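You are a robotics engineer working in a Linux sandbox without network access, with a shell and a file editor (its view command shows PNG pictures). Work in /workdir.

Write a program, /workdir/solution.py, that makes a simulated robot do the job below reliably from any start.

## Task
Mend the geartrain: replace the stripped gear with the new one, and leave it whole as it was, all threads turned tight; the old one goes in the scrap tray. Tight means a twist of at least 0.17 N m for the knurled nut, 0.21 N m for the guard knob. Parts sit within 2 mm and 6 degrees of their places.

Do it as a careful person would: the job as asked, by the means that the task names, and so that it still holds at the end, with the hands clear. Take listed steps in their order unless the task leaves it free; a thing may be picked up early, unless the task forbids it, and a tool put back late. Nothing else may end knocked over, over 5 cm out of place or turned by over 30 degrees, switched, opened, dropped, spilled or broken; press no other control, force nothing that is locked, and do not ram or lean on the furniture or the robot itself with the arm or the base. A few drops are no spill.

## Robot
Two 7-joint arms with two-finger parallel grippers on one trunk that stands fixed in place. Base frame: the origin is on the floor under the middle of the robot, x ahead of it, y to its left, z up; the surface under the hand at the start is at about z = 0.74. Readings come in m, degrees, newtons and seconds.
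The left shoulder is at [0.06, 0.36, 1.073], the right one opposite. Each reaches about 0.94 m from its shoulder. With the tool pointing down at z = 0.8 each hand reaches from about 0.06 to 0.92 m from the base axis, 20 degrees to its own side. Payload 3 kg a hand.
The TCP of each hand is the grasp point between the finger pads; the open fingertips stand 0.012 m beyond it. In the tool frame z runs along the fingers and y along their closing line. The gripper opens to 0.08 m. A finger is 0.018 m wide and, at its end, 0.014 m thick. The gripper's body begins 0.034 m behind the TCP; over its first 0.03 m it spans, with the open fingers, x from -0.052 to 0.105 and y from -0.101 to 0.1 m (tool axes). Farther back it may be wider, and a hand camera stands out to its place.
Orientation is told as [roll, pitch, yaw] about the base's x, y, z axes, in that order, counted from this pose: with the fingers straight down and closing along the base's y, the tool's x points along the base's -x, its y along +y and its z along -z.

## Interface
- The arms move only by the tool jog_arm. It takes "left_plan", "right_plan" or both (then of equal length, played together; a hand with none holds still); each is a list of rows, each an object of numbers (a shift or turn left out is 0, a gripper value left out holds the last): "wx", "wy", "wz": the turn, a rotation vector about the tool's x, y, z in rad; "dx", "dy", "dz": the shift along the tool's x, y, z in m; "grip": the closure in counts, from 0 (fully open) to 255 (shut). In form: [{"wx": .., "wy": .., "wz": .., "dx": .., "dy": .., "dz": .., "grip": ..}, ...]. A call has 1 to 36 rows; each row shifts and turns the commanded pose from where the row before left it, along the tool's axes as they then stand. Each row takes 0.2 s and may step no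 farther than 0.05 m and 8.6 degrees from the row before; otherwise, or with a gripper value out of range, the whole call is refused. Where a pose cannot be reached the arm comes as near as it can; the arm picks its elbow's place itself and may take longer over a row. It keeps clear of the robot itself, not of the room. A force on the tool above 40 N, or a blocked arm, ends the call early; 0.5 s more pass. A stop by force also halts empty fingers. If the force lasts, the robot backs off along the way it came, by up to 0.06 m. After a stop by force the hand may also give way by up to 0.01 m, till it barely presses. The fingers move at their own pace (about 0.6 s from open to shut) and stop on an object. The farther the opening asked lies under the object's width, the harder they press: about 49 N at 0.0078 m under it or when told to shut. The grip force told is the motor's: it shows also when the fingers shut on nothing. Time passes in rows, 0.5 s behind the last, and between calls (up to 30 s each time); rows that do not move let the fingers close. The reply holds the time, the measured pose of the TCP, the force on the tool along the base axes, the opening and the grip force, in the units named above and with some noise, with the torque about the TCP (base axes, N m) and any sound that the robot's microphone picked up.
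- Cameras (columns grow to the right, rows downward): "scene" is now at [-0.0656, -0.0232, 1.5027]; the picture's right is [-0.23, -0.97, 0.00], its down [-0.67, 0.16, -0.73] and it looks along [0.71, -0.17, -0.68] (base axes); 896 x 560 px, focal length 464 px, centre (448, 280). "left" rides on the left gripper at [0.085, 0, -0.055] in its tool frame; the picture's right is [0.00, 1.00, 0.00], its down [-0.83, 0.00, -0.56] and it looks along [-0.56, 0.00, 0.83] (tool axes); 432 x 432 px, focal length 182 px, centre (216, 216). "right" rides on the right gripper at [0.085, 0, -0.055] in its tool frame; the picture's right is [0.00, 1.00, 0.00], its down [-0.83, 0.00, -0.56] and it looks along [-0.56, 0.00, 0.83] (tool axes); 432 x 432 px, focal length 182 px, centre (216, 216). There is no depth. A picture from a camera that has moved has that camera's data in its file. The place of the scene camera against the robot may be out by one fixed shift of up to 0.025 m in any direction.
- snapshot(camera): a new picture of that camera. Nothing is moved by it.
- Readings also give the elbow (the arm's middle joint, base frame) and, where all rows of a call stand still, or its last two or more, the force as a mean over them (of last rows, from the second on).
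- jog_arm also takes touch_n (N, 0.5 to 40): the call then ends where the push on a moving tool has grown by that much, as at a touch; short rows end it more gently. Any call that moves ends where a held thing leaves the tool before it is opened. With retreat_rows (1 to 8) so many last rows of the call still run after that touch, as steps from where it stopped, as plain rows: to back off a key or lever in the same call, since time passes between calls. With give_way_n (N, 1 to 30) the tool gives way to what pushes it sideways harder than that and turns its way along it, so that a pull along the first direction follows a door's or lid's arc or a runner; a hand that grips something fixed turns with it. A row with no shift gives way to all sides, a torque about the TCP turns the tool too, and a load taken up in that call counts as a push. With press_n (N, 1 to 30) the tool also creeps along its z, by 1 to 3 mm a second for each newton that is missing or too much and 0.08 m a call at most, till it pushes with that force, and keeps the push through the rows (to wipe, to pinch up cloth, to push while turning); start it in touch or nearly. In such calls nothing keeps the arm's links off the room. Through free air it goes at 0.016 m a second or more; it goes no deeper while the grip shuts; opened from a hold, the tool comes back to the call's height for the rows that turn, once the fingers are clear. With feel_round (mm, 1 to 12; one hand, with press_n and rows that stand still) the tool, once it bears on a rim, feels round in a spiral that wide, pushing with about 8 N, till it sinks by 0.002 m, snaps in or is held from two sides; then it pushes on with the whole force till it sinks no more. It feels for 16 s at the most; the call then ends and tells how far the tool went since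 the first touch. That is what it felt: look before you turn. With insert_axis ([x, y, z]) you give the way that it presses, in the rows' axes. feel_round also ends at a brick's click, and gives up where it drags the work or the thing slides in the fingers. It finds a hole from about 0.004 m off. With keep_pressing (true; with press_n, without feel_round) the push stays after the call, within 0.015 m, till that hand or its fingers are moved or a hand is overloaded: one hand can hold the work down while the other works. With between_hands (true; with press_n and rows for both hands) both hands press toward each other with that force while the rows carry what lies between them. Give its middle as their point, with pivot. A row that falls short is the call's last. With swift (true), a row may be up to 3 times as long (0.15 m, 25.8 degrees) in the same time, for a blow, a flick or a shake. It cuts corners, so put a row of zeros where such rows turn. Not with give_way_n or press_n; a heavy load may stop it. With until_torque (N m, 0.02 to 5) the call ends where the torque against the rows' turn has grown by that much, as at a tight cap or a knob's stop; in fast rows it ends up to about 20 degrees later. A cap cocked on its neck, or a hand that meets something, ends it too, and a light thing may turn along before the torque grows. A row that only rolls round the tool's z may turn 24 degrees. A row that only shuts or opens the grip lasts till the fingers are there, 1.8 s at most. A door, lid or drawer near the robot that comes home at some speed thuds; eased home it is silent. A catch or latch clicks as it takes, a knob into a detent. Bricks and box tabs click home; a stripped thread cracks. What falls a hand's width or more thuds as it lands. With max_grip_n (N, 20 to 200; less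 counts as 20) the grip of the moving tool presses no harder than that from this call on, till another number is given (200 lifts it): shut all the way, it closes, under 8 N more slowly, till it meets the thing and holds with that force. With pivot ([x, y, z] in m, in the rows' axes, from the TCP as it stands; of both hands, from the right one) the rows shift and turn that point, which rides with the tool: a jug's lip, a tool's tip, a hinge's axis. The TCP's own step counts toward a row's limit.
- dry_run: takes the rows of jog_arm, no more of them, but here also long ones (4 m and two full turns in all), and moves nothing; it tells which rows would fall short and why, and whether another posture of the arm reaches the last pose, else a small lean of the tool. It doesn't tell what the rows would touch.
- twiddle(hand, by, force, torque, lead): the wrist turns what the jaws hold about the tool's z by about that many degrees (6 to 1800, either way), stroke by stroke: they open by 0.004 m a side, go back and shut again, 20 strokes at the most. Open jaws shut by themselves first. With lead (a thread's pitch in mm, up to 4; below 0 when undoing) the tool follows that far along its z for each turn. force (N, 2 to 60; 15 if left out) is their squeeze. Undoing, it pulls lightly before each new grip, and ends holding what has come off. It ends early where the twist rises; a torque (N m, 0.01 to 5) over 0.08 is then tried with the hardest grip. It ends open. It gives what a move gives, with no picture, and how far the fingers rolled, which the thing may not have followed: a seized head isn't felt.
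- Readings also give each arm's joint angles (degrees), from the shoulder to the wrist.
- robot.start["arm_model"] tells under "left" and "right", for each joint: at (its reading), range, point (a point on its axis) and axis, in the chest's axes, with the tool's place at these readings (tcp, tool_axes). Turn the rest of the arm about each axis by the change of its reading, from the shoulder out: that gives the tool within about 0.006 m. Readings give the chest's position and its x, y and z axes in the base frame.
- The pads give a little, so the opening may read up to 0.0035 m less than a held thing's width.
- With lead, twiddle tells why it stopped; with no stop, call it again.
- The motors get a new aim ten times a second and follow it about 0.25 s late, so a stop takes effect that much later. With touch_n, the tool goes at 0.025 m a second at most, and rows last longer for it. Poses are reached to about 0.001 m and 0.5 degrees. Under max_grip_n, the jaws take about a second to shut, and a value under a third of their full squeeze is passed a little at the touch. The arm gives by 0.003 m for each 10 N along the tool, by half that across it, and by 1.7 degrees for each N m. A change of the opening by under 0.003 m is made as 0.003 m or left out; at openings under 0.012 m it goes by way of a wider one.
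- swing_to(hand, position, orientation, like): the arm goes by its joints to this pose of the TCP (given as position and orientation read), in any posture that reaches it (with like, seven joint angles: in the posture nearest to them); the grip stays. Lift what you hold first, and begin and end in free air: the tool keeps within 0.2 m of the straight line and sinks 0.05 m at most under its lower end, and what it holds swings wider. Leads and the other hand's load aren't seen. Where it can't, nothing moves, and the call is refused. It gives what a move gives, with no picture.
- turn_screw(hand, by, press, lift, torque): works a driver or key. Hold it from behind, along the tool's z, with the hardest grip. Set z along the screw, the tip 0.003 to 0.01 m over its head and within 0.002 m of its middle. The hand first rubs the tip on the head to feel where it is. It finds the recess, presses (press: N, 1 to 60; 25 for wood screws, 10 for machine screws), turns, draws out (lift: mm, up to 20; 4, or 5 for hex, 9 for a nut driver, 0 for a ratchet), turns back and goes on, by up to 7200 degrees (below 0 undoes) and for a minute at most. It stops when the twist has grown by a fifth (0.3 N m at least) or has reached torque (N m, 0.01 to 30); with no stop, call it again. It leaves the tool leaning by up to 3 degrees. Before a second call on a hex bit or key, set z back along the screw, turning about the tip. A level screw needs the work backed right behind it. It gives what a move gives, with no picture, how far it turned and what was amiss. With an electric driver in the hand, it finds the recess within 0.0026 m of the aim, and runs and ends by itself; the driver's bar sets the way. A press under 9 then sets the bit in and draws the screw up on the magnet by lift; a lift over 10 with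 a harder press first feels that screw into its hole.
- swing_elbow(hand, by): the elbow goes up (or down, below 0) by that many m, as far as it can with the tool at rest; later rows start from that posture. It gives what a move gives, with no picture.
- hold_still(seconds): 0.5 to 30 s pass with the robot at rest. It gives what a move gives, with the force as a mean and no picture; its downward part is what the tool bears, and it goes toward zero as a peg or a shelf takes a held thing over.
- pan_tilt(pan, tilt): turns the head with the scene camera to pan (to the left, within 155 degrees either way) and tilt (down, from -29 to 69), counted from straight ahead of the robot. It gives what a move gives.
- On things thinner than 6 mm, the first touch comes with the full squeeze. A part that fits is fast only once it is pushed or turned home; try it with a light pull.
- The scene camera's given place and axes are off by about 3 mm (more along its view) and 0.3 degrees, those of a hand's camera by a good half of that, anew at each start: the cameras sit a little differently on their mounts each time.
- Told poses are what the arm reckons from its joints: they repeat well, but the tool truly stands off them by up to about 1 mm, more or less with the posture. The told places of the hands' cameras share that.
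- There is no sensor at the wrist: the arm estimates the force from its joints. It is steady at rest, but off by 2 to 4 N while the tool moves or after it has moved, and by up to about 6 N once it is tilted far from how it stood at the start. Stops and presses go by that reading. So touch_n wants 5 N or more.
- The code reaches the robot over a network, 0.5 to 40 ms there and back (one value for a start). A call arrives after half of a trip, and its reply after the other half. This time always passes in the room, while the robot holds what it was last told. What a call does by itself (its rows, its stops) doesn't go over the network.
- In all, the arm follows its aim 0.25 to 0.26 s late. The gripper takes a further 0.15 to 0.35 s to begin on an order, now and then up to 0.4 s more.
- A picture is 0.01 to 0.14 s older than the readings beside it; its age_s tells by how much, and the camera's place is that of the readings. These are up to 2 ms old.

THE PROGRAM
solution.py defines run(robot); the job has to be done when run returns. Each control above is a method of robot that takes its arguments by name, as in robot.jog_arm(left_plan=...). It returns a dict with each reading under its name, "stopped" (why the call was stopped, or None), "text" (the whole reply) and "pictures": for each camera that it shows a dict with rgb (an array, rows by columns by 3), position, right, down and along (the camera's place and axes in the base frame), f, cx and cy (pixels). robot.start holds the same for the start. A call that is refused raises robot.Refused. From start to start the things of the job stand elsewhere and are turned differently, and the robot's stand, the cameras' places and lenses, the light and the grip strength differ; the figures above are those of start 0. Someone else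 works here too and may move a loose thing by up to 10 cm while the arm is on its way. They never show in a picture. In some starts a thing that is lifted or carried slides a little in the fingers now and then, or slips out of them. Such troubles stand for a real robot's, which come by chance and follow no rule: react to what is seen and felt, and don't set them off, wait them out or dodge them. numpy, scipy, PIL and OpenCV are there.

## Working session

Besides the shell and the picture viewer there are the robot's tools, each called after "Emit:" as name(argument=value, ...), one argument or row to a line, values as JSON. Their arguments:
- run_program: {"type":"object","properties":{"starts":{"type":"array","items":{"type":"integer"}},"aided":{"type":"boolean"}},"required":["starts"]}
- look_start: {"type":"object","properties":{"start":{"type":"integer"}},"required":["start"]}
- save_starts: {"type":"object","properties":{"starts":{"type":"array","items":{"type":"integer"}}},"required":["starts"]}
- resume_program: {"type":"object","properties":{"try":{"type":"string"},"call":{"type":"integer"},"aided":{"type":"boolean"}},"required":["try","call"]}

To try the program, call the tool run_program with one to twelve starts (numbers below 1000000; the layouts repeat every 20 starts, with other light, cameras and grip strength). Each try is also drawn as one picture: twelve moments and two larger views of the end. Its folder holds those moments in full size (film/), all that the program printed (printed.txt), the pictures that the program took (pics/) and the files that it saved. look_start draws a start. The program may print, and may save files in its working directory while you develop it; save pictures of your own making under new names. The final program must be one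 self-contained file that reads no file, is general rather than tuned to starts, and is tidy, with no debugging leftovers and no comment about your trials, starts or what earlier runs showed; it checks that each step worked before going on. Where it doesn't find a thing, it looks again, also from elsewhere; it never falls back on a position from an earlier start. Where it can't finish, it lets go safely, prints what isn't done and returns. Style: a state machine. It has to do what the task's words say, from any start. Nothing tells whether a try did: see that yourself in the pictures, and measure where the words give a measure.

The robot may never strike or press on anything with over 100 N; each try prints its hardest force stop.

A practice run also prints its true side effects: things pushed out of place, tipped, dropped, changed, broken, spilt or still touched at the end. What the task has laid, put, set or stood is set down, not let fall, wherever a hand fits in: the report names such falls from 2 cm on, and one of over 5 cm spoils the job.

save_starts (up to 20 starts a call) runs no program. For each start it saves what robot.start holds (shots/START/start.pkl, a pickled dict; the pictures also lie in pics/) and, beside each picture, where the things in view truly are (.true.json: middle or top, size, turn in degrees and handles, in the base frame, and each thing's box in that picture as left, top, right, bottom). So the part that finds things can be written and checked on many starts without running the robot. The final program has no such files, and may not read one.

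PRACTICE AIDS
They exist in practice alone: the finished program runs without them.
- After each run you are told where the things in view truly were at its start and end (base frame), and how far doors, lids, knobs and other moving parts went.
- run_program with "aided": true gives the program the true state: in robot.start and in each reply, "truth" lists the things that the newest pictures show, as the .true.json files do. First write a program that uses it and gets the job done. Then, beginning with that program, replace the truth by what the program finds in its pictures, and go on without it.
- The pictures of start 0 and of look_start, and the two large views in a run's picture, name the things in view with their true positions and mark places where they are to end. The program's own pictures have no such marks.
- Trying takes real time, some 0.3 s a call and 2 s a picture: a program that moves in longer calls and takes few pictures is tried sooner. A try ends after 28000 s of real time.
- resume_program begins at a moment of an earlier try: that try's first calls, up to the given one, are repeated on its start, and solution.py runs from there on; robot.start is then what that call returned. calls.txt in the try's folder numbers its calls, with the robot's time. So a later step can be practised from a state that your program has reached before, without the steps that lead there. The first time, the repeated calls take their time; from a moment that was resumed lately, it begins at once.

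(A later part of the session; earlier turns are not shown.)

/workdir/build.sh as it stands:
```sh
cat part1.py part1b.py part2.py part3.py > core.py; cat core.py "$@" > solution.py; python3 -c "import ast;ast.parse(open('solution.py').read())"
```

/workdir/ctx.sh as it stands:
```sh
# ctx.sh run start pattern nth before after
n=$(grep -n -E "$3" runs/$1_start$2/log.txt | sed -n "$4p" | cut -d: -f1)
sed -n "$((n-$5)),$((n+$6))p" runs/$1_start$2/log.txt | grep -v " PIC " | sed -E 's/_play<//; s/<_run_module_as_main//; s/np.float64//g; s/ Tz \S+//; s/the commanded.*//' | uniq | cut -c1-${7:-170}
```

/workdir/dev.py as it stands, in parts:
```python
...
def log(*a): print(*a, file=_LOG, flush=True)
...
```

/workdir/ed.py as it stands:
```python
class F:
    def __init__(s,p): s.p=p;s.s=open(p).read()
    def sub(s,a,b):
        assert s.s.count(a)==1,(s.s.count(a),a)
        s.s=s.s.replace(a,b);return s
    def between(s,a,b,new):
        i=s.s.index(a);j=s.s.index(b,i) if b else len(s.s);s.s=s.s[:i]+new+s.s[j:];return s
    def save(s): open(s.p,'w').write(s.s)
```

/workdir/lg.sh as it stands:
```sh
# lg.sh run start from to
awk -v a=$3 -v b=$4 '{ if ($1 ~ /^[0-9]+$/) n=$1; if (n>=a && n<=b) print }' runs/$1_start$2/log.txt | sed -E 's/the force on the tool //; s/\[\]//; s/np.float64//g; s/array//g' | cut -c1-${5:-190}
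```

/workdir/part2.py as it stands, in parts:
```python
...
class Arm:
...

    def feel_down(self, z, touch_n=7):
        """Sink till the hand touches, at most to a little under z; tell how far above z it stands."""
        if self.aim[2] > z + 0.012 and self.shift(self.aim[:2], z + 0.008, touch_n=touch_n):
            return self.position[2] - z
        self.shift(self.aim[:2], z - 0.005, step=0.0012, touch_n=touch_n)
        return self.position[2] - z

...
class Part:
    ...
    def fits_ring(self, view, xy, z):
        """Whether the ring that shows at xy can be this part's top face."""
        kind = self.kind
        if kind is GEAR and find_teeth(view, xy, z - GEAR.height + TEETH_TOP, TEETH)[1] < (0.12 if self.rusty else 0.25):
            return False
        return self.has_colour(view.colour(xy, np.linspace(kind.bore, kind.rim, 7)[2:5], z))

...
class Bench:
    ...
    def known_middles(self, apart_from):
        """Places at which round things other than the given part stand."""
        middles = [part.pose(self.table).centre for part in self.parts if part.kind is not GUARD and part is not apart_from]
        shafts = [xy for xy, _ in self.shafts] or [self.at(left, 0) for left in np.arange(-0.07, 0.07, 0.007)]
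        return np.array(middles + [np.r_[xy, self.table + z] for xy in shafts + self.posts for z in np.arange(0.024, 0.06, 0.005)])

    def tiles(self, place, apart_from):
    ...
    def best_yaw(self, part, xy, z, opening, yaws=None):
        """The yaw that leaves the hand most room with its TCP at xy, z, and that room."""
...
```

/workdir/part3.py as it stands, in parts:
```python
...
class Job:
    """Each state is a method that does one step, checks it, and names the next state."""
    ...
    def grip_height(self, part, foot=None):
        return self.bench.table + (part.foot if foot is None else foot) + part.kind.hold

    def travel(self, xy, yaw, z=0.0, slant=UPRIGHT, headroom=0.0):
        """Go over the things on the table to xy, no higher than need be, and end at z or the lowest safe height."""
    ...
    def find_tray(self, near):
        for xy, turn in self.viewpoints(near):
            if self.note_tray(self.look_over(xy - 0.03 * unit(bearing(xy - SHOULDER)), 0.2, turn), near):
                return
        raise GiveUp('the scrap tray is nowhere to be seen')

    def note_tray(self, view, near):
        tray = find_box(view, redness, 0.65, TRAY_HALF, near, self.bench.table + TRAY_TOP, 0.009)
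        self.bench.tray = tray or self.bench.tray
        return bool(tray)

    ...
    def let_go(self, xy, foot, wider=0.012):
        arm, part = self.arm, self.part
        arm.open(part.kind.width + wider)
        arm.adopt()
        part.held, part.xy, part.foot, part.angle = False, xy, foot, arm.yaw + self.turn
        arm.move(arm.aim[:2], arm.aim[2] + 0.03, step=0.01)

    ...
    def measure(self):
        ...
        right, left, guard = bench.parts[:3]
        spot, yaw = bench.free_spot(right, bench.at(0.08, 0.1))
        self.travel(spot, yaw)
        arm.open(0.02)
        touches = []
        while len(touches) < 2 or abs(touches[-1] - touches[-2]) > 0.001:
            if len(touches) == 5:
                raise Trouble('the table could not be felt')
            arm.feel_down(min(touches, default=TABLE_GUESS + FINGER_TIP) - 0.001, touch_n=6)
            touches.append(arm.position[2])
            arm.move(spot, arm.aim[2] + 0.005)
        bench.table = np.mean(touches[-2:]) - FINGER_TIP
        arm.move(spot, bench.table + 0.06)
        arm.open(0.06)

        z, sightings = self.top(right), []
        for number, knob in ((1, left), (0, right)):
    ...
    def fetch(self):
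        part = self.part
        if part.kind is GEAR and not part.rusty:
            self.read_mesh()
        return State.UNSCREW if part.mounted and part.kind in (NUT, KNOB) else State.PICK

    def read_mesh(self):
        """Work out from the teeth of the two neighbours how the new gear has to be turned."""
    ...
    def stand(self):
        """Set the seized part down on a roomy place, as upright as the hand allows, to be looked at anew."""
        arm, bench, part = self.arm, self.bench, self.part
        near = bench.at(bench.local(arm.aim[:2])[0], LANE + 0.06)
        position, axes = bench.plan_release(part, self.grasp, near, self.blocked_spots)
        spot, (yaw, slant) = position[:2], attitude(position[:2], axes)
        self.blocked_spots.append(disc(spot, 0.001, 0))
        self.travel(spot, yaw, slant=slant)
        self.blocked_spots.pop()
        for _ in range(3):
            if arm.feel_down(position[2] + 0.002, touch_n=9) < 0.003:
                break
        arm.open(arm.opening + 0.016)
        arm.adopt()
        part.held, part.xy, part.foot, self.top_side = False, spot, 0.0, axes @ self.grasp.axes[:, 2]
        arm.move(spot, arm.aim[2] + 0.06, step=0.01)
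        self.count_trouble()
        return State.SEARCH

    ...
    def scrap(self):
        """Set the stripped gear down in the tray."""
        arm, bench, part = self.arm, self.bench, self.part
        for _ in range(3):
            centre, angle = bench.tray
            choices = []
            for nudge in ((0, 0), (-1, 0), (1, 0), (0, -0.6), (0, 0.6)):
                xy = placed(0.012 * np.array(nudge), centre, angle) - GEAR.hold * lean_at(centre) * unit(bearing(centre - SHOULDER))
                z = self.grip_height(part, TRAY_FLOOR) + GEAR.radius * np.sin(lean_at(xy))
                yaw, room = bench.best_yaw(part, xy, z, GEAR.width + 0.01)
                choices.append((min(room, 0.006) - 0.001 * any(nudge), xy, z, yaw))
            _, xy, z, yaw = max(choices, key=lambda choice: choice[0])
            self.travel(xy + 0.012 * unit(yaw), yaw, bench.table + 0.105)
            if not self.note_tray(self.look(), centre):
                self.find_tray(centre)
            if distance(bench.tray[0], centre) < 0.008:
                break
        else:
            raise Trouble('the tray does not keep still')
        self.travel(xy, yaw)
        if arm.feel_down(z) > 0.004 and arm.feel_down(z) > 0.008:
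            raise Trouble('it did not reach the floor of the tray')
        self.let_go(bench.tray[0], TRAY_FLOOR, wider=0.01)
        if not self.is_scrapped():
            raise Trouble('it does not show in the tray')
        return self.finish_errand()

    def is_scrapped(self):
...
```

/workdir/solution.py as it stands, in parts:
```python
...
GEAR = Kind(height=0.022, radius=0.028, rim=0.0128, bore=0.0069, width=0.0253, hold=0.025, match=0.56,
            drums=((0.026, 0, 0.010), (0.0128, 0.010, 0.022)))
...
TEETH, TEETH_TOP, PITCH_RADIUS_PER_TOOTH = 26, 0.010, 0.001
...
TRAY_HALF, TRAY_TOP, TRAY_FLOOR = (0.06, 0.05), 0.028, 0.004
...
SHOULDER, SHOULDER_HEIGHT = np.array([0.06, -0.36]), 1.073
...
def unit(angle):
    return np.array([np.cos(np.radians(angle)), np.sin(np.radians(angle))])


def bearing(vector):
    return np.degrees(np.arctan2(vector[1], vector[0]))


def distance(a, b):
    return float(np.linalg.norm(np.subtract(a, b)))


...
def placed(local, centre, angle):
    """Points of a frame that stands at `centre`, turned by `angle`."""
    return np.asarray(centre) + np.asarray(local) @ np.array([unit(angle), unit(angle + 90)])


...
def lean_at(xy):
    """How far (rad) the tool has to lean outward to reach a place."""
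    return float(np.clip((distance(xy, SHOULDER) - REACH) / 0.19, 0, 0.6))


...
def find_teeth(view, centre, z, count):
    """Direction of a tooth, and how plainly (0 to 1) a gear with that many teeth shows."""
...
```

```bash
cd /workdir; cat > /tmp/e.py <<'E'
import sys; sys.path.insert(0,'/workdir')
from ed import F
F('part2.py').sub('''    def feel_down(self, z, touch_n=7):''','''    def feel_down(self, z, touch_n=7, step=0.0012):''') \
 .sub('''z - 0.005, step=0.0012, touch_n=touch_n)''','''z - 0.005, step=step, touch_n=touch_n)''') \
 .sub('''        """Whether the ring that shows at xy can be this part's top face."""
        kind = self.kind
        if kind is GEAR and find_teeth(view, xy, z - GEAR.height + TEETH_TOP, TEETH)[1] < (0.12 if self.rusty else 0.25):
''','''        """Whether the ring at xy can be this part's top face; faint teeth do for a gear that is just where it was."""
        kind = self.kind
        least = 0.12 if self.rusty or distance(xy, self.xy) < 0.003 else 0.25
        if kind is GEAR and find_teeth(view, xy, z - GEAR.height + TEETH_TOP, TEETH)[1] < least:
''').sub('''        return np.array(middles + [np.r_[xy, self.table + z] for xy in shafts + self.posts for z in np.arange(0.024, 0.06, 0.005)])
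''','''        levels = self.table + np.arange(0.024, 0.06, 0.005)
        return np.array(middles + [np.r_[xy, z] for xy in shafts + self.posts for z in levels])
''').save()
F('part3.py').sub('''- 0.001, touch_n=6)''','''- 0.001, touch_n=6, step=0.0006)''') \
 .sub('''        part = self.part
        if part.kind is GEAR and not part.rusty:
            self.read_mesh()
''','''        """While the hand is still empty, look at where a gear is to go."""
        part = self.part
        if part.rusty:
            self.find_tray(self.bench.tray[0])
        elif part.kind is GEAR:
            self.read_mesh()
''').between('''        for _ in range(3):
            centre, angle = bench.tray''','''        self.travel(xy, yaw)
        if arm.feel_down(z) > 0.004''','''        centre, angle = bench.tray
        under_hand = centre - GEAR.hold * lean_at(centre) * unit(bearing(centre - SHOULDER))
        choices = []
        for nudge in ((0, 0), (-1, 0), (1, 0), (0, -0.6), (0, 0.6)):
            xy = placed(0.012 * np.array(nudge), under_hand, angle)
            z = self.grip_height(part, TRAY_FLOOR) + GEAR.radius * np.sin(lean_at(xy))
            yaw, room = bench.best_yaw(part, xy, z, GEAR.width + 0.01)
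            choices.append((min(room, 0.006) - 0.001 * any(nudge), xy, z, yaw))
        _, xy, z, yaw = max(choices, key=lambda choice: choice[0])
''').sub('''        self.let_go(bench.tray[0], TRAY_FLOOR, wider=0.01)''','''        self.let_go(centre, TRAY_FLOOR, wider=0.01)''').save()
E
python3 /tmp/e.py; sh build.sh; sed -n '/def scrap/,/def fit(/p' solution.py
cat > movetray.py <<'E'

# ======================= BELIEVED TRAY PLACE SHIFTED =======================
_orig_scrap = Job.scrap
def _scrap(self):
    if not hasattr(self, 'shifted'):
        self.shifted = True; k = int(self.robot.start['pictures']['right']['rgb'].sum()) % 3
        b = self.bench; d = [(0.0, 0.05), (0.02, 0.095), (0.045, 0.02)][k]
        b.tray = (placed(d, b.tray[0], b.angle), b.tray[1]); log('SETUP tray belief shifted', d); print('tray belief shifted', d)
    return _orig_scrap(self)
Job.scrap = _scrap
E
sh build.sh dev.py movetray.py
```

```text
    def scrap(self):
        """Set the stripped gear down in the tray."""
        arm, bench, part = self.arm, self.bench, self.part
        centre, angle = bench.tray
        under_hand = centre - GEAR.hold * lean_at(centre) * unit(bearing(centre - SHOULDER))
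        choices = []
        for nudge in ((0, 0), (-1, 0), (1, 0), (0, -0.6), (0, 0.6)):
            xy = placed(0.012 * np.array(nudge), under_hand, angle)
            z = self.grip_height(part, TRAY_FLOOR) + GEAR.radius * np.sin(lean_at(xy))
            yaw, room = bench.best_yaw(part, xy, z, GEAR.width + 0.01)
            choices.append((min(room, 0.006) - 0.001 * any(nudge), xy, z, yaw))
        _, xy, z, yaw = max(choices, key=lambda choice: choice[0])
        self.travel(xy, yaw)
        if arm.feel_down(z) > 0.004 and arm.feel_down(z) > 0.008:
            raise Trouble('it did not reach the floor of the tray')
        self.let_go(centre, TRAY_FLOOR, wider=0.01)
        if not self.is_scrapped():
            raise Trouble('it does not show in the tray')
        return self.finish_errand()

    def is_scrapped(self):
        bench, gear = self.bench, self.named('stripped gear')
        for height, turn in ((0.13, 20), (0.17, -20), (0.15, 60)):
            view = self.look_over(bench.tray[0], height, turn)
            self.note_tray(view, bench.tray[0])
            found = self.ring_near(view, GEAR, bench.tray[0], self.top(gear, TRAY_FLOOR), 0.04)
            if found is not None and inside(found, *bench.tray, np.subtract(TRAY_HALF, 0.02)):
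                gear.xy = found
                return True
        return False

    def fit(self):
```

Emit:
run_program(
  starts=[301,302,303,304],
  aided=true,
)

```text
start 301: the program ran to its end; ended at 1036 s after 612 calls; force stops 0; side effects: none; picture: runs/029_start301/film.png
truly, at the start (base frame, m): small gear middle [0.615, 0.024, 0.771], turned -90.0 degrees; thrust collar middle [0.615, 0.024, 0.786], turned -90.0 degrees; new gear middle [0.619, -0.242, 0.751], turned -174.0 degrees; thrust collar middle [0.615, -0.022, 0.786], turned -90.0 degrees; large gear middle [0.615, -0.076, 0.771], turned -90.0 degrees; thrust collar middle [0.615, -0.076, 0.786], turned -90.0 degrees; gear guard middle [0.615, -0.03, 0.828], turned -90.0 degrees; knurled nut middle [0.615, 0.024, 0.797], turned -90.0 degrees; knurled nut middle [0.615, -0.022, 0.797], turned -90.0 degrees; knurled nut middle [0.615, -0.076, 0.797], turned -90.0 degrees; guard knob middle [0.615, 0.066, 0.829], turned -90.0 degrees; guard knob middle [0.615, -0.126, 0.829], turned -90.0 degrees; stripped gear middle [0.615, -0.022, 0.771], turned -90.0 degrees; scrap tray top [0.62, 0.23, 0.744], turned -90.0 degrees; gear leaflet middle [0.815, 0.288, 0.873], turned -94.0 degrees; scrap tray middle [0.62, 0.23, 0.754], turned -90.0 degrees
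truly, at the end (base frame, m): small gear middle [0.615, 0.024, 0.771], turned -90.0 degrees; thrust collar middle [0.615, 0.024, 0.786], turned -90.0 degrees; new gear middle [0.615, -0.022, 0.771], turned -159.0 degrees; thrust collar middle [0.615, -0.021, 0.786], turned -98.0 degrees; large gear middle [0.615, -0.076, 0.771], turned -90.0 degrees; thrust collar middle [0.615, -0.076, 0.786], turned -90.0 degrees; gear guard middle [0.615, -0.03, 0.828], turned -90.0 degrees; knurled nut middle [0.615, 0.024, 0.797], turned -90.0 degrees; knurled nut middle [0.615, -0.022, 0.797], turned -71.0 degrees; knurled nut middle [0.615, -0.076, 0.797], turned -90.0 degrees; guard knob middle [0.615, 0.066, 0.829], turned -74.0 degrees; guard knob middle [0.615, -0.126, 0.829], turned -75.0 degrees; stripped gear middle [0.617, 0.229, 0.755], turned -137.0 degrees; scrap tray top [0.619, 0.23, 0.744], turned -90.0 degrees; scrap tray middle [0.619, 0.23, 0.754], turned -90.0 degrees
Park the guard: it slipped out of the fingers.
tray belief shifted (0.045, 0.02)
Scrap the stripped gear: it did not reach the floor of the tray.
Fit the collar: it slid in the fingers.
The geartrain is mended and the stripped gear is in the scrap tray.

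start 302: the program ran to its end; ended at 1019 s after 609 calls; force stops 0; side effects: none; picture: runs/029_start302/film.png
truly, at the start (base frame, m): small gear middle [0.715, -0.126, 0.771], turned -90.0 degrees; new gear middle [0.57, -0.159, 0.751], turned 38.0 degrees; thrust collar middle [0.715, -0.172, 0.786], turned -90.0 degrees; large gear middle [0.715, -0.226, 0.771], turned -90.0 degrees; thrust collar middle [0.715, -0.226, 0.786], turned -90.0 degrees; gear guard middle [0.715, -0.18, 0.828], turned -90.0 degrees; knurled nut middle [0.715, -0.126, 0.797], turned -90.0 degrees; knurled nut middle [0.715, -0.172, 0.797], turned -90.0 degrees; knurled nut middle [0.715, -0.226, 0.797], turned -90.0 degrees; guard knob middle [0.715, -0.084, 0.829], turned -90.0 degrees; guard knob middle [0.715, -0.276, 0.829], turned -90.0 degrees; stripped gear middle [0.715, -0.172, 0.771], turned -90.0 degrees; scrap tray top [0.72, 0.08, 0.744], turned -90.0 degrees; scrap tray middle [0.72, 0.08, 0.754], turned -90.0 degrees; gear leaflet middle [0.933, 0.065, 0.873], turned -94.0 degrees
truly, at the end (base frame, m): small gear middle [0.715, -0.126, 0.771], turned -90.0 degrees; thrust collar middle [0.715, -0.126, 0.786], turned -90.0 degrees; new gear middle [0.715, -0.172, 0.771], turned 89.0 degrees; thrust collar middle [0.715, -0.172, 0.786], turned -94.0 degrees; large gear middle [0.715, -0.226, 0.771], turned -90.0 degrees; thrust collar middle [0.715, -0.226, 0.786], turned -90.0 degrees; gear guard middle [0.715, -0.18, 0.828], turned -90.0 degrees; knurled nut middle [0.715, -0.126, 0.797], turned -90.0 degrees; knurled nut middle [0.715, -0.172, 0.797], turned -62.0 degrees; knurled nut middle [0.715, -0.226, 0.797], turned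 -90.0 degrees; guard knob middle [0.715, -0.084, 0.829], turned -63.0 degrees; guard knob middle [0.715, -0.276, 0.829], turned -126.0 degrees; stripped gear middle [0.717, 0.079, 0.755], turned -109.0 degrees; scrap tray top [0.72, 0.08, 0.744], turned -90.0 degrees; scrap tray middle [0.72, 0.08, 0.754], turned -90.0 degrees; fuse cover middle [0.67, 0.545, 0.776], turned -90.0 degrees
tray belief shifted (0.0, 0.05)
Scrap the stripped gear: it did not reach the floor of the tray.
Pick the stripped gear: it is not where it was.
The geartrain is mended and the stripped gear is in the scrap tray.

start 303: the program ran to its end; ended at 899 s after 527 calls; force stops 0; side effects: none; picture: runs/029_start303/film.png
truly, at the start (base frame, m): small gear middle [0.665, -0.026, 0.771], turned -90.0 degrees; thrust collar middle [0.665, -0.026, 0.786], turned -90.0 degrees; new gear middle [0.581, -0.298, 0.751], turned 25.0 degrees; thrust collar middle [0.665, -0.072, 0.786], turned -90.0 degrees; large gear middle [0.665, -0.126, 0.771], turned -90.0 degrees; thrust collar middle [0.665, -0.126, 0.786], turned -90.0 degrees; gear guard middle [0.665, -0.08, 0.828], turned -90.0 degrees; knurled nut middle [0.665, -0.026, 0.797], turned -90.0 degrees; knurled nut middle [0.665, -0.072, 0.797], turned -90.0 degrees; knurled nut middle [0.665, -0.126, 0.797], turned -90.0 degrees; guard knob middle [0.665, 0.016, 0.829], turned -90.0 degrees; guard knob middle [0.665, -0.176, 0.829], turned -90.0 degrees; stripped gear middle [0.665, -0.072, 0.771], turned -90.0 degrees; scrap tray top [0.708, 0.102, 0.744], turned -179.0 degrees; scrap tray middle [0.708, 0.102, 0.754], turned -179.0 degrees; gear leaflet middle [0.934, 0.157, 0.873], turned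 -94.0 degrees
truly, at the end (base frame, m): small gear middle [0.665, -0.026, 0.771], turned -90.0 degrees; thrust collar middle [0.665, -0.026, 0.786], turned -90.0 degrees; new gear middle [0.665, -0.072, 0.771], turned 75.0 degrees; thrust collar middle [0.665, -0.072, 0.786], turned -92.0 degrees; large gear middle [0.665, -0.126, 0.771], turned -90.0 degrees; thrust collar middle [0.665, -0.126, 0.786], turned -90.0 degrees; gear guard middle [0.666, -0.079, 0.828], turned -90.0 degrees; knurled nut middle [0.665, -0.026, 0.797], turned -90.0 degrees; knurled nut middle [0.665, -0.072, 0.797], turned -50.0 degrees; knurled nut middle [0.665, -0.126, 0.797], turned -90.0 degrees; guard knob middle [0.665, 0.016, 0.829], turned -76.0 degrees; guard knob middle [0.665, -0.176, 0.829], turned -71.0 degrees; stripped gear middle [0.61, 0.12, 0.751], turned -75.0 degrees; scrap tray top [0.708, 0.102, 0.744], turned -179.0 degrees; scrap tray middle [0.708, 0.102, 0.754], turned -179.0 degrees
tray belief shifted (0.02, 0.095)
The geartrain is mended and the stripped gear is in the scrap tray.

start 304: the program ran to its end; ended at 970 s after 582 calls; force stops 0; side effects: none; picture: runs/029_start304/film.png
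truly, at the start (base frame, m): small gear middle [0.715, -0.126, 0.771], turned -90.0 degrees; thrust collar middle [0.715, -0.126, 0.786], turned -90.0 degrees; new gear middle [0.767, -0.401, 0.751], turned 152.0 degrees; thrust collar middle [0.715, -0.172, 0.786], turned -90.0 degrees; large gear middle [0.715, -0.226, 0.771], turned -90.0 degrees; thrust collar middle [0.715, -0.226, 0.786], turned -90.0 degrees; gear guard middle [0.715, -0.18, 0.828], turned -90.0 degrees; knurled nut middle [0.715, -0.126, 0.797], turned -90.0 degrees; knurled nut middle [0.715, -0.172, 0.797], turned -90.0 degrees; knurled nut middle [0.715, -0.226, 0.797], turned -90.0 degrees; guard knob middle [0.715, -0.084, 0.829], turned -90.0 degrees; guard knob middle [0.715, -0.276, 0.829], turned -90.0 degrees; stripped gear middle [0.715, -0.172, 0.771], turned -90.0 degrees; scrap tray top [0.72, 0.08, 0.744], turned -90.0 degrees; scrap tray middle [0.72, 0.08, 0.754], turned -90.0 degrees; gear leaflet middle [0.977, 0.073, 0.873], turned -73.0 degrees
truly, at the end (base frame, m): small gear middle [0.715, -0.126, 0.771], turned -90.0 degrees; thrust collar middle [0.715, -0.126, 0.786], turned -90.0 degrees; new gear middle [0.715, -0.172, 0.771], turned -159.0 degrees; thrust collar middle [0.715, -0.172, 0.786], turned -92.0 degrees; large gear middle [0.715, -0.226, 0.771], turned -90.0 degrees; thrust collar middle [0.715, -0.226, 0.786], turned -90.0 degrees; gear guard middle [0.716, -0.18, 0.828], turned -90.0 degrees; knurled nut middle [0.715, -0.126, 0.797], turned -90.0 degrees; knurled nut middle [0.715, -0.172, 0.797], turned -66.0 degrees; knurled nut middle [0.715, -0.226, 0.797], turned -90.0 degrees; guard knob middle [0.715, -0.084, 0.829], turned -77.0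 degrees; guard knob middle [0.715, -0.276, 0.829], turned -78.0 degrees; stripped gear middle [0.717, 0.08, 0.755], turned -110.0 degrees; scrap tray top [0.72, 0.08, 0.744], turned -90.0 degrees; scrap tray middle [0.72, 0.08, 0.754], turned -90.0 degrees; fuse cover middle [0.67, 0.545, 0.776], turned -90.0 degrees
tray belief shifted (0.0, 0.05)
Scrap the stripped gear: it did not reach the floor of the tray.
The geartrain is mended and the stripped gear is in the scrap tray.
```

```bash
cd /workdir; sh ctx.sh 029 303 "SETUP tray" 1 0 16 200; grep -n "PIC.*is_scrapped" runs/029_start30[23]/log.txt; grep -h -A3 "PIC.*is_scrapped" runs/02[2-4]_*/log.txt runs/020_*/log.txt runs/029_*/log.txt | grep note_tray | sort | uniq -c; sh ctx.sh 029 302 "SETUP tray" 1 0 30 170 | grep -v "^ *>>"
```

```text
SETUP tray belief shifted (0.02, 0.095)
== STATE scrap stripped gear
240 travel<scrap<_scrap t 448.3 p [0.6087, 0.1203, 0.8109] o [0.0, 0.0, 70.0] F [1.6, -0.5, -1.7] w 0.0252 g 39.1   
241 shift<feel_down<scrap t 450.6 p [0.6096, 0.1209, 0.7778] o [0.0, 0.0, 70.0] F [0.2, -0.3, -3.2] w 0.0252 g 38.6 {'touch_n': 7}  
242 shift<feel_down<scrap t 453.3 p [0.609, 0.1209, 0.7664] o [-0.1, 0.1, 70.0] F [0.0, -0.8, 0.7] w 0.0252 g 39.2 {'touch_n': 7}  
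243 open<let_go<scrap t 454.3 p [0.6089, 0.1208, 0.7641] o [-0.1, 0.1, 70.0] F [0.7, -0.6, -0.6] w 0.0354 g 0.1   
244 move<let_go<scrap t 455.6 p [0.6091, 0.1206, 0.7946] o [-0.1, 0.1, 70.0] F [2.0, 0.8, -0.3] w 0.0354 g 0.0   
245 travel<look_over<is_scrapped t 458.1 p [0.6086, 0.1203, 0.8709] o [0.3, -0.1, 20.1] F [0.2, 0.5, -1.1] w 0.0354 g 0.0   
     TRUE stripped gear [0.61, 0.12, 0.751] -75.0 0
   > note_tray False
   > ring_near [0.6069, 0.1202]
== STATE next None
== STATE fetch new gear
248 travel<look_over<read_mesh t 462.9 p [0.6954, -0.0704, 0.8597] o [-0.1, 0.0, 0.2] F [2.0, -0.6, -1.2] w 0.0354 g 0.1   
     TRUE new gear [0.581, -0.298, 0.751] 25.0 0
runs/029_start302/log.txt:389:300 PIC 44 look_over-is_scrapped-scrap t 540.5
runs/029_start303/log.txt:305:247 PIC 30 look_over-is_scrapped-scrap t 459.1
      1    > note_tray False
      5    > note_tray True
SETUP tray belief shifted (0.0, 0.05)
== STATE scrap stripped gear
237 travel<scrap<_scrap t 445.3 p [0.6676, 0.0794, 0.8018] o [0.0, 0.1, 10.0] F [-0.1, -1.6, -3.0] w 0.0253 g 38.2   
238 shift<feel_down<scrap t 446.8 p [0.6682, 0.0797, 0.7925] o [0.1, 0.1, 9.7] F [2.0, -2.3, -0.4] w 0.0253 g 37.9 {'touch_n': 7} stopped in row 5: changed by as much as 
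239 shift<feel_down<scrap t 447.9 p [0.6685, 0.0799, 0.7925] o [0.1, 0.1, 9.7] F [2.1, -2.3, -0.2] w 0.0253 g 37.7 {'touch_n': 7} stopped in row 3: changed by as much as 
   > after State.RECOVER
== STATE recover stripped gear
240 shift<recover t 449.8 p [0.6675, 0.0797, 0.8174] o [-0.2, -0.2, 9.8] F [1.5, -2.3, -3.6] w 0.0253 g 37.7   
== STATE park stripped gear
   > free_spot (array([ 0.62008449, -0.06980246]), (10.0))
241 travel<park t 453.6 p [0.6203, -0.0698, 0.8018] o [-0.1, -0.3, 10.3] F [0.4, -2.3, -3.1] w 0.0253 g 37.5   
242 shift<feel_down<park t 455.7 p [0.6204, -0.0701, 0.7723] o [-0.1, -0.3, 10.3] F [0.4, -2.7, -2.6] w 0.0253 g 37.7 {'touch_n': 7}  
243 shift<feel_down<park t 458.4 p [0.6206, -0.0695, 0.7643] o [0.0, -0.3, 10.3] F [0.7, -2.5, -0.7] w 0.0253 g 37.7 {'touch_n': 7} stopped in row 11: changed by as much 
244 open<let_go<park t 459.4 p [0.6206, -0.0695, 0.7642] o [0.0, -0.3, 10.3] F [0.5, -2.6, -0.5] w 0.0473 g 0.1   
245 move<let_go<park t 460.7 p [0.62, -0.0697, 0.7938] o [0.1, 0.1, 10.3] F [0.4, -2.5, -1.2] w 0.0473 g 0.0   
     TRUE stripped gear [0.621, -0.07, 0.751] -134.0 0
   > spot_part (0.5993231534957886, array([ 0.62100629, -0.06970757]))
== STATE fetch stripped gear
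248 travel<look_over<find_tray t 464.6 p [0.6436, 0.0617, 0.9397] o [-0.4, 0.2, -0.1] F [-0.9, -1.9, -0.6] w 0.0473 g 0.0   
     TRUE stripped gear [0.621, -0.07, 0.751] -134.0 0
   > note_tray True
== STATE pick stripped gear
251 open<pick t 466.4 p [0.6437, 0.0617, 0.9398] o [-0.3, 0.2, -0.1] F [-0.8, -1.8, -0.8] w 0.0473 g 0.0   
252 travel<pick t 469.1 p [0.6211, -0.07, 0.8156] o [0.0, 0.0, 9.7] F [0.3, -2.2, 0.1] w 0.0473 g 0.1   
     TRUE stripped gear [0.621, -0.07, 0.751] -134.0 0
   > spot_part (0.6791749000549316, array([ 0.62086338, -0.06991114]))
```

```bash
cd /workdir; sh lg.sh 029 302 252 262 170; cat > /tmp/e.py <<'E'
import sys; sys.path.insert(0,'/workdir')
from ed import F
F('part3.py').sub('''    def is_scrapped(self):
''','''    def is_scrapped(self):
        """Whether the stripped gear shows in the tray, where the tray stands now."""
''').sub('''            self.note_tray(view, bench.tray[0])
            found =''','''            if not self.note_tray(view, bench.tray[0]):
                self.find_tray(bench.tray[0])
            found =''').save()
E
python3 /tmp/e.py; sh build.sh; cat pm.py | head -30; ls runs/029_start302/*.pkl | sed -n '30,36p'
```

```text
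252 travel<pick<_run_module_as_main t 469.1 p [0.6211, -0.07, 0.8156] o [0.0, 0.0, 9.7] F [0.3, -2.2, 0.1] Tz 0.03 w 0.0473 g 0.1   
254 PIC 32 sight-pick-_run_module_as_main t 470.1
     TRUE stripped gear [0.621, -0.07, 0.751] -134.0 0
   > spot_part (0.6791749000549316, ([ 0.62086338, -0.06991114]))
   >> pick_yaw [10.0, 0.012] cpu 0.0
255 move<pick<_run_module_as_main t 471.7 p [0.6209, -0.07, 0.7925] o [0.0, 0.1, 9.7] F [-0.1, -3.2, -0.9] Tz 0.02 w 0.0473 g 0.1 {'touch_n': 12}  
257 PIC 33 sight-pick-_run_module_as_main t 472.7
     TRUE stripped gear [0.602, -0.092, 0.751] -134.0 0
   > spot_part None
   > after State.RECOVER
== STATE recover stripped gear
258 shift<recover<_run_module_as_main t 474.6 p [0.6206, -0.0701, 0.8177] o [0.0, 0.1, 9.7] F [0.6, -2.4, -1.3] Tz -0.08 w 0.0473 g 0.0   
== STATE search stripped gear
259 open<search<_run_module_as_main t 475.7 p [0.6206, -0.07, 0.8178] o [0.0, 0.1, 9.7] F [0.6, -2.4, -1.4] Tz -0.06 w 0.0801 g 0.0   
260 travel<look_over<look_round t 478.4 p [0.6087, -0.0536, 0.95] o [0.1, 0.0, -50.7] F [0.3, -2.7, -0.8] Tz 0.01 w 0.0801 g 0.1   
262 PIC 34 look_over-look_round-likely_places t 479.4
     TRUE stripped gear [0.602, -0.092, 0.751] -134.0 0
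import sys,cv2,glob,pickle,numpy as np
from pk import mont
# pm.py run cols start:PICnumber ...
run=sys.argv[1];cols=int(sys.argv[2]);ims=[];lab=[]
for a in sys.argv[3:]:
    s,k=a.split(':');d=pickle.load(open(glob.glob(f'runs/{run}_start{s}/{int(k):03d}_*.pkl')[0],'rb'))
    ims.append(cv2.imdecode(np.frombuffer(d['pic']['rgb'],np.uint8),1));lab.append(a)
mont(ims,'a.png',cols,1,lab)
runs/029_start302/030_sight-park-_run_module_as_main.pkl
runs/029_start302/031_look_over-find_tray-fetch.pkl
runs/029_start302/032_sight-pick-_run_module_as_main.pkl
runs/029_start302/033_sight-pick-_run_module_as_main.pkl
runs/029_start302/034_look_over-look_round-likely_places.pkl
runs/029_start302/035_look_over-look_round-likely_places.pkl
runs/029_start302/036_look_over-look_round-likely_places.pkl
```

```bash
cd /workdir; cat > movetray.py <<'E'

# ======================= BELIEVED TRAY PLACE SHIFTED =======================
_orig_scrap = Job.scrap
def _scrap(self):
    if not hasattr(self, 'shifted'):
        self.shifted = True; k = int(self.robot.start['pictures']['right']['rgb'].sum()) % 3
        if k == 1:
            b = self.bench; d = (0.02, 0.095)
            b.tray = (placed(d, b.tray[0], b.angle), b.tray[1]); log('SETUP tray belief shifted', d); print('tray belief shifted', d)
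    return _orig_scrap(self)
Job.scrap = _scrap
E
sh build.sh dev.py movetray.py
```

```text
(no output)
```

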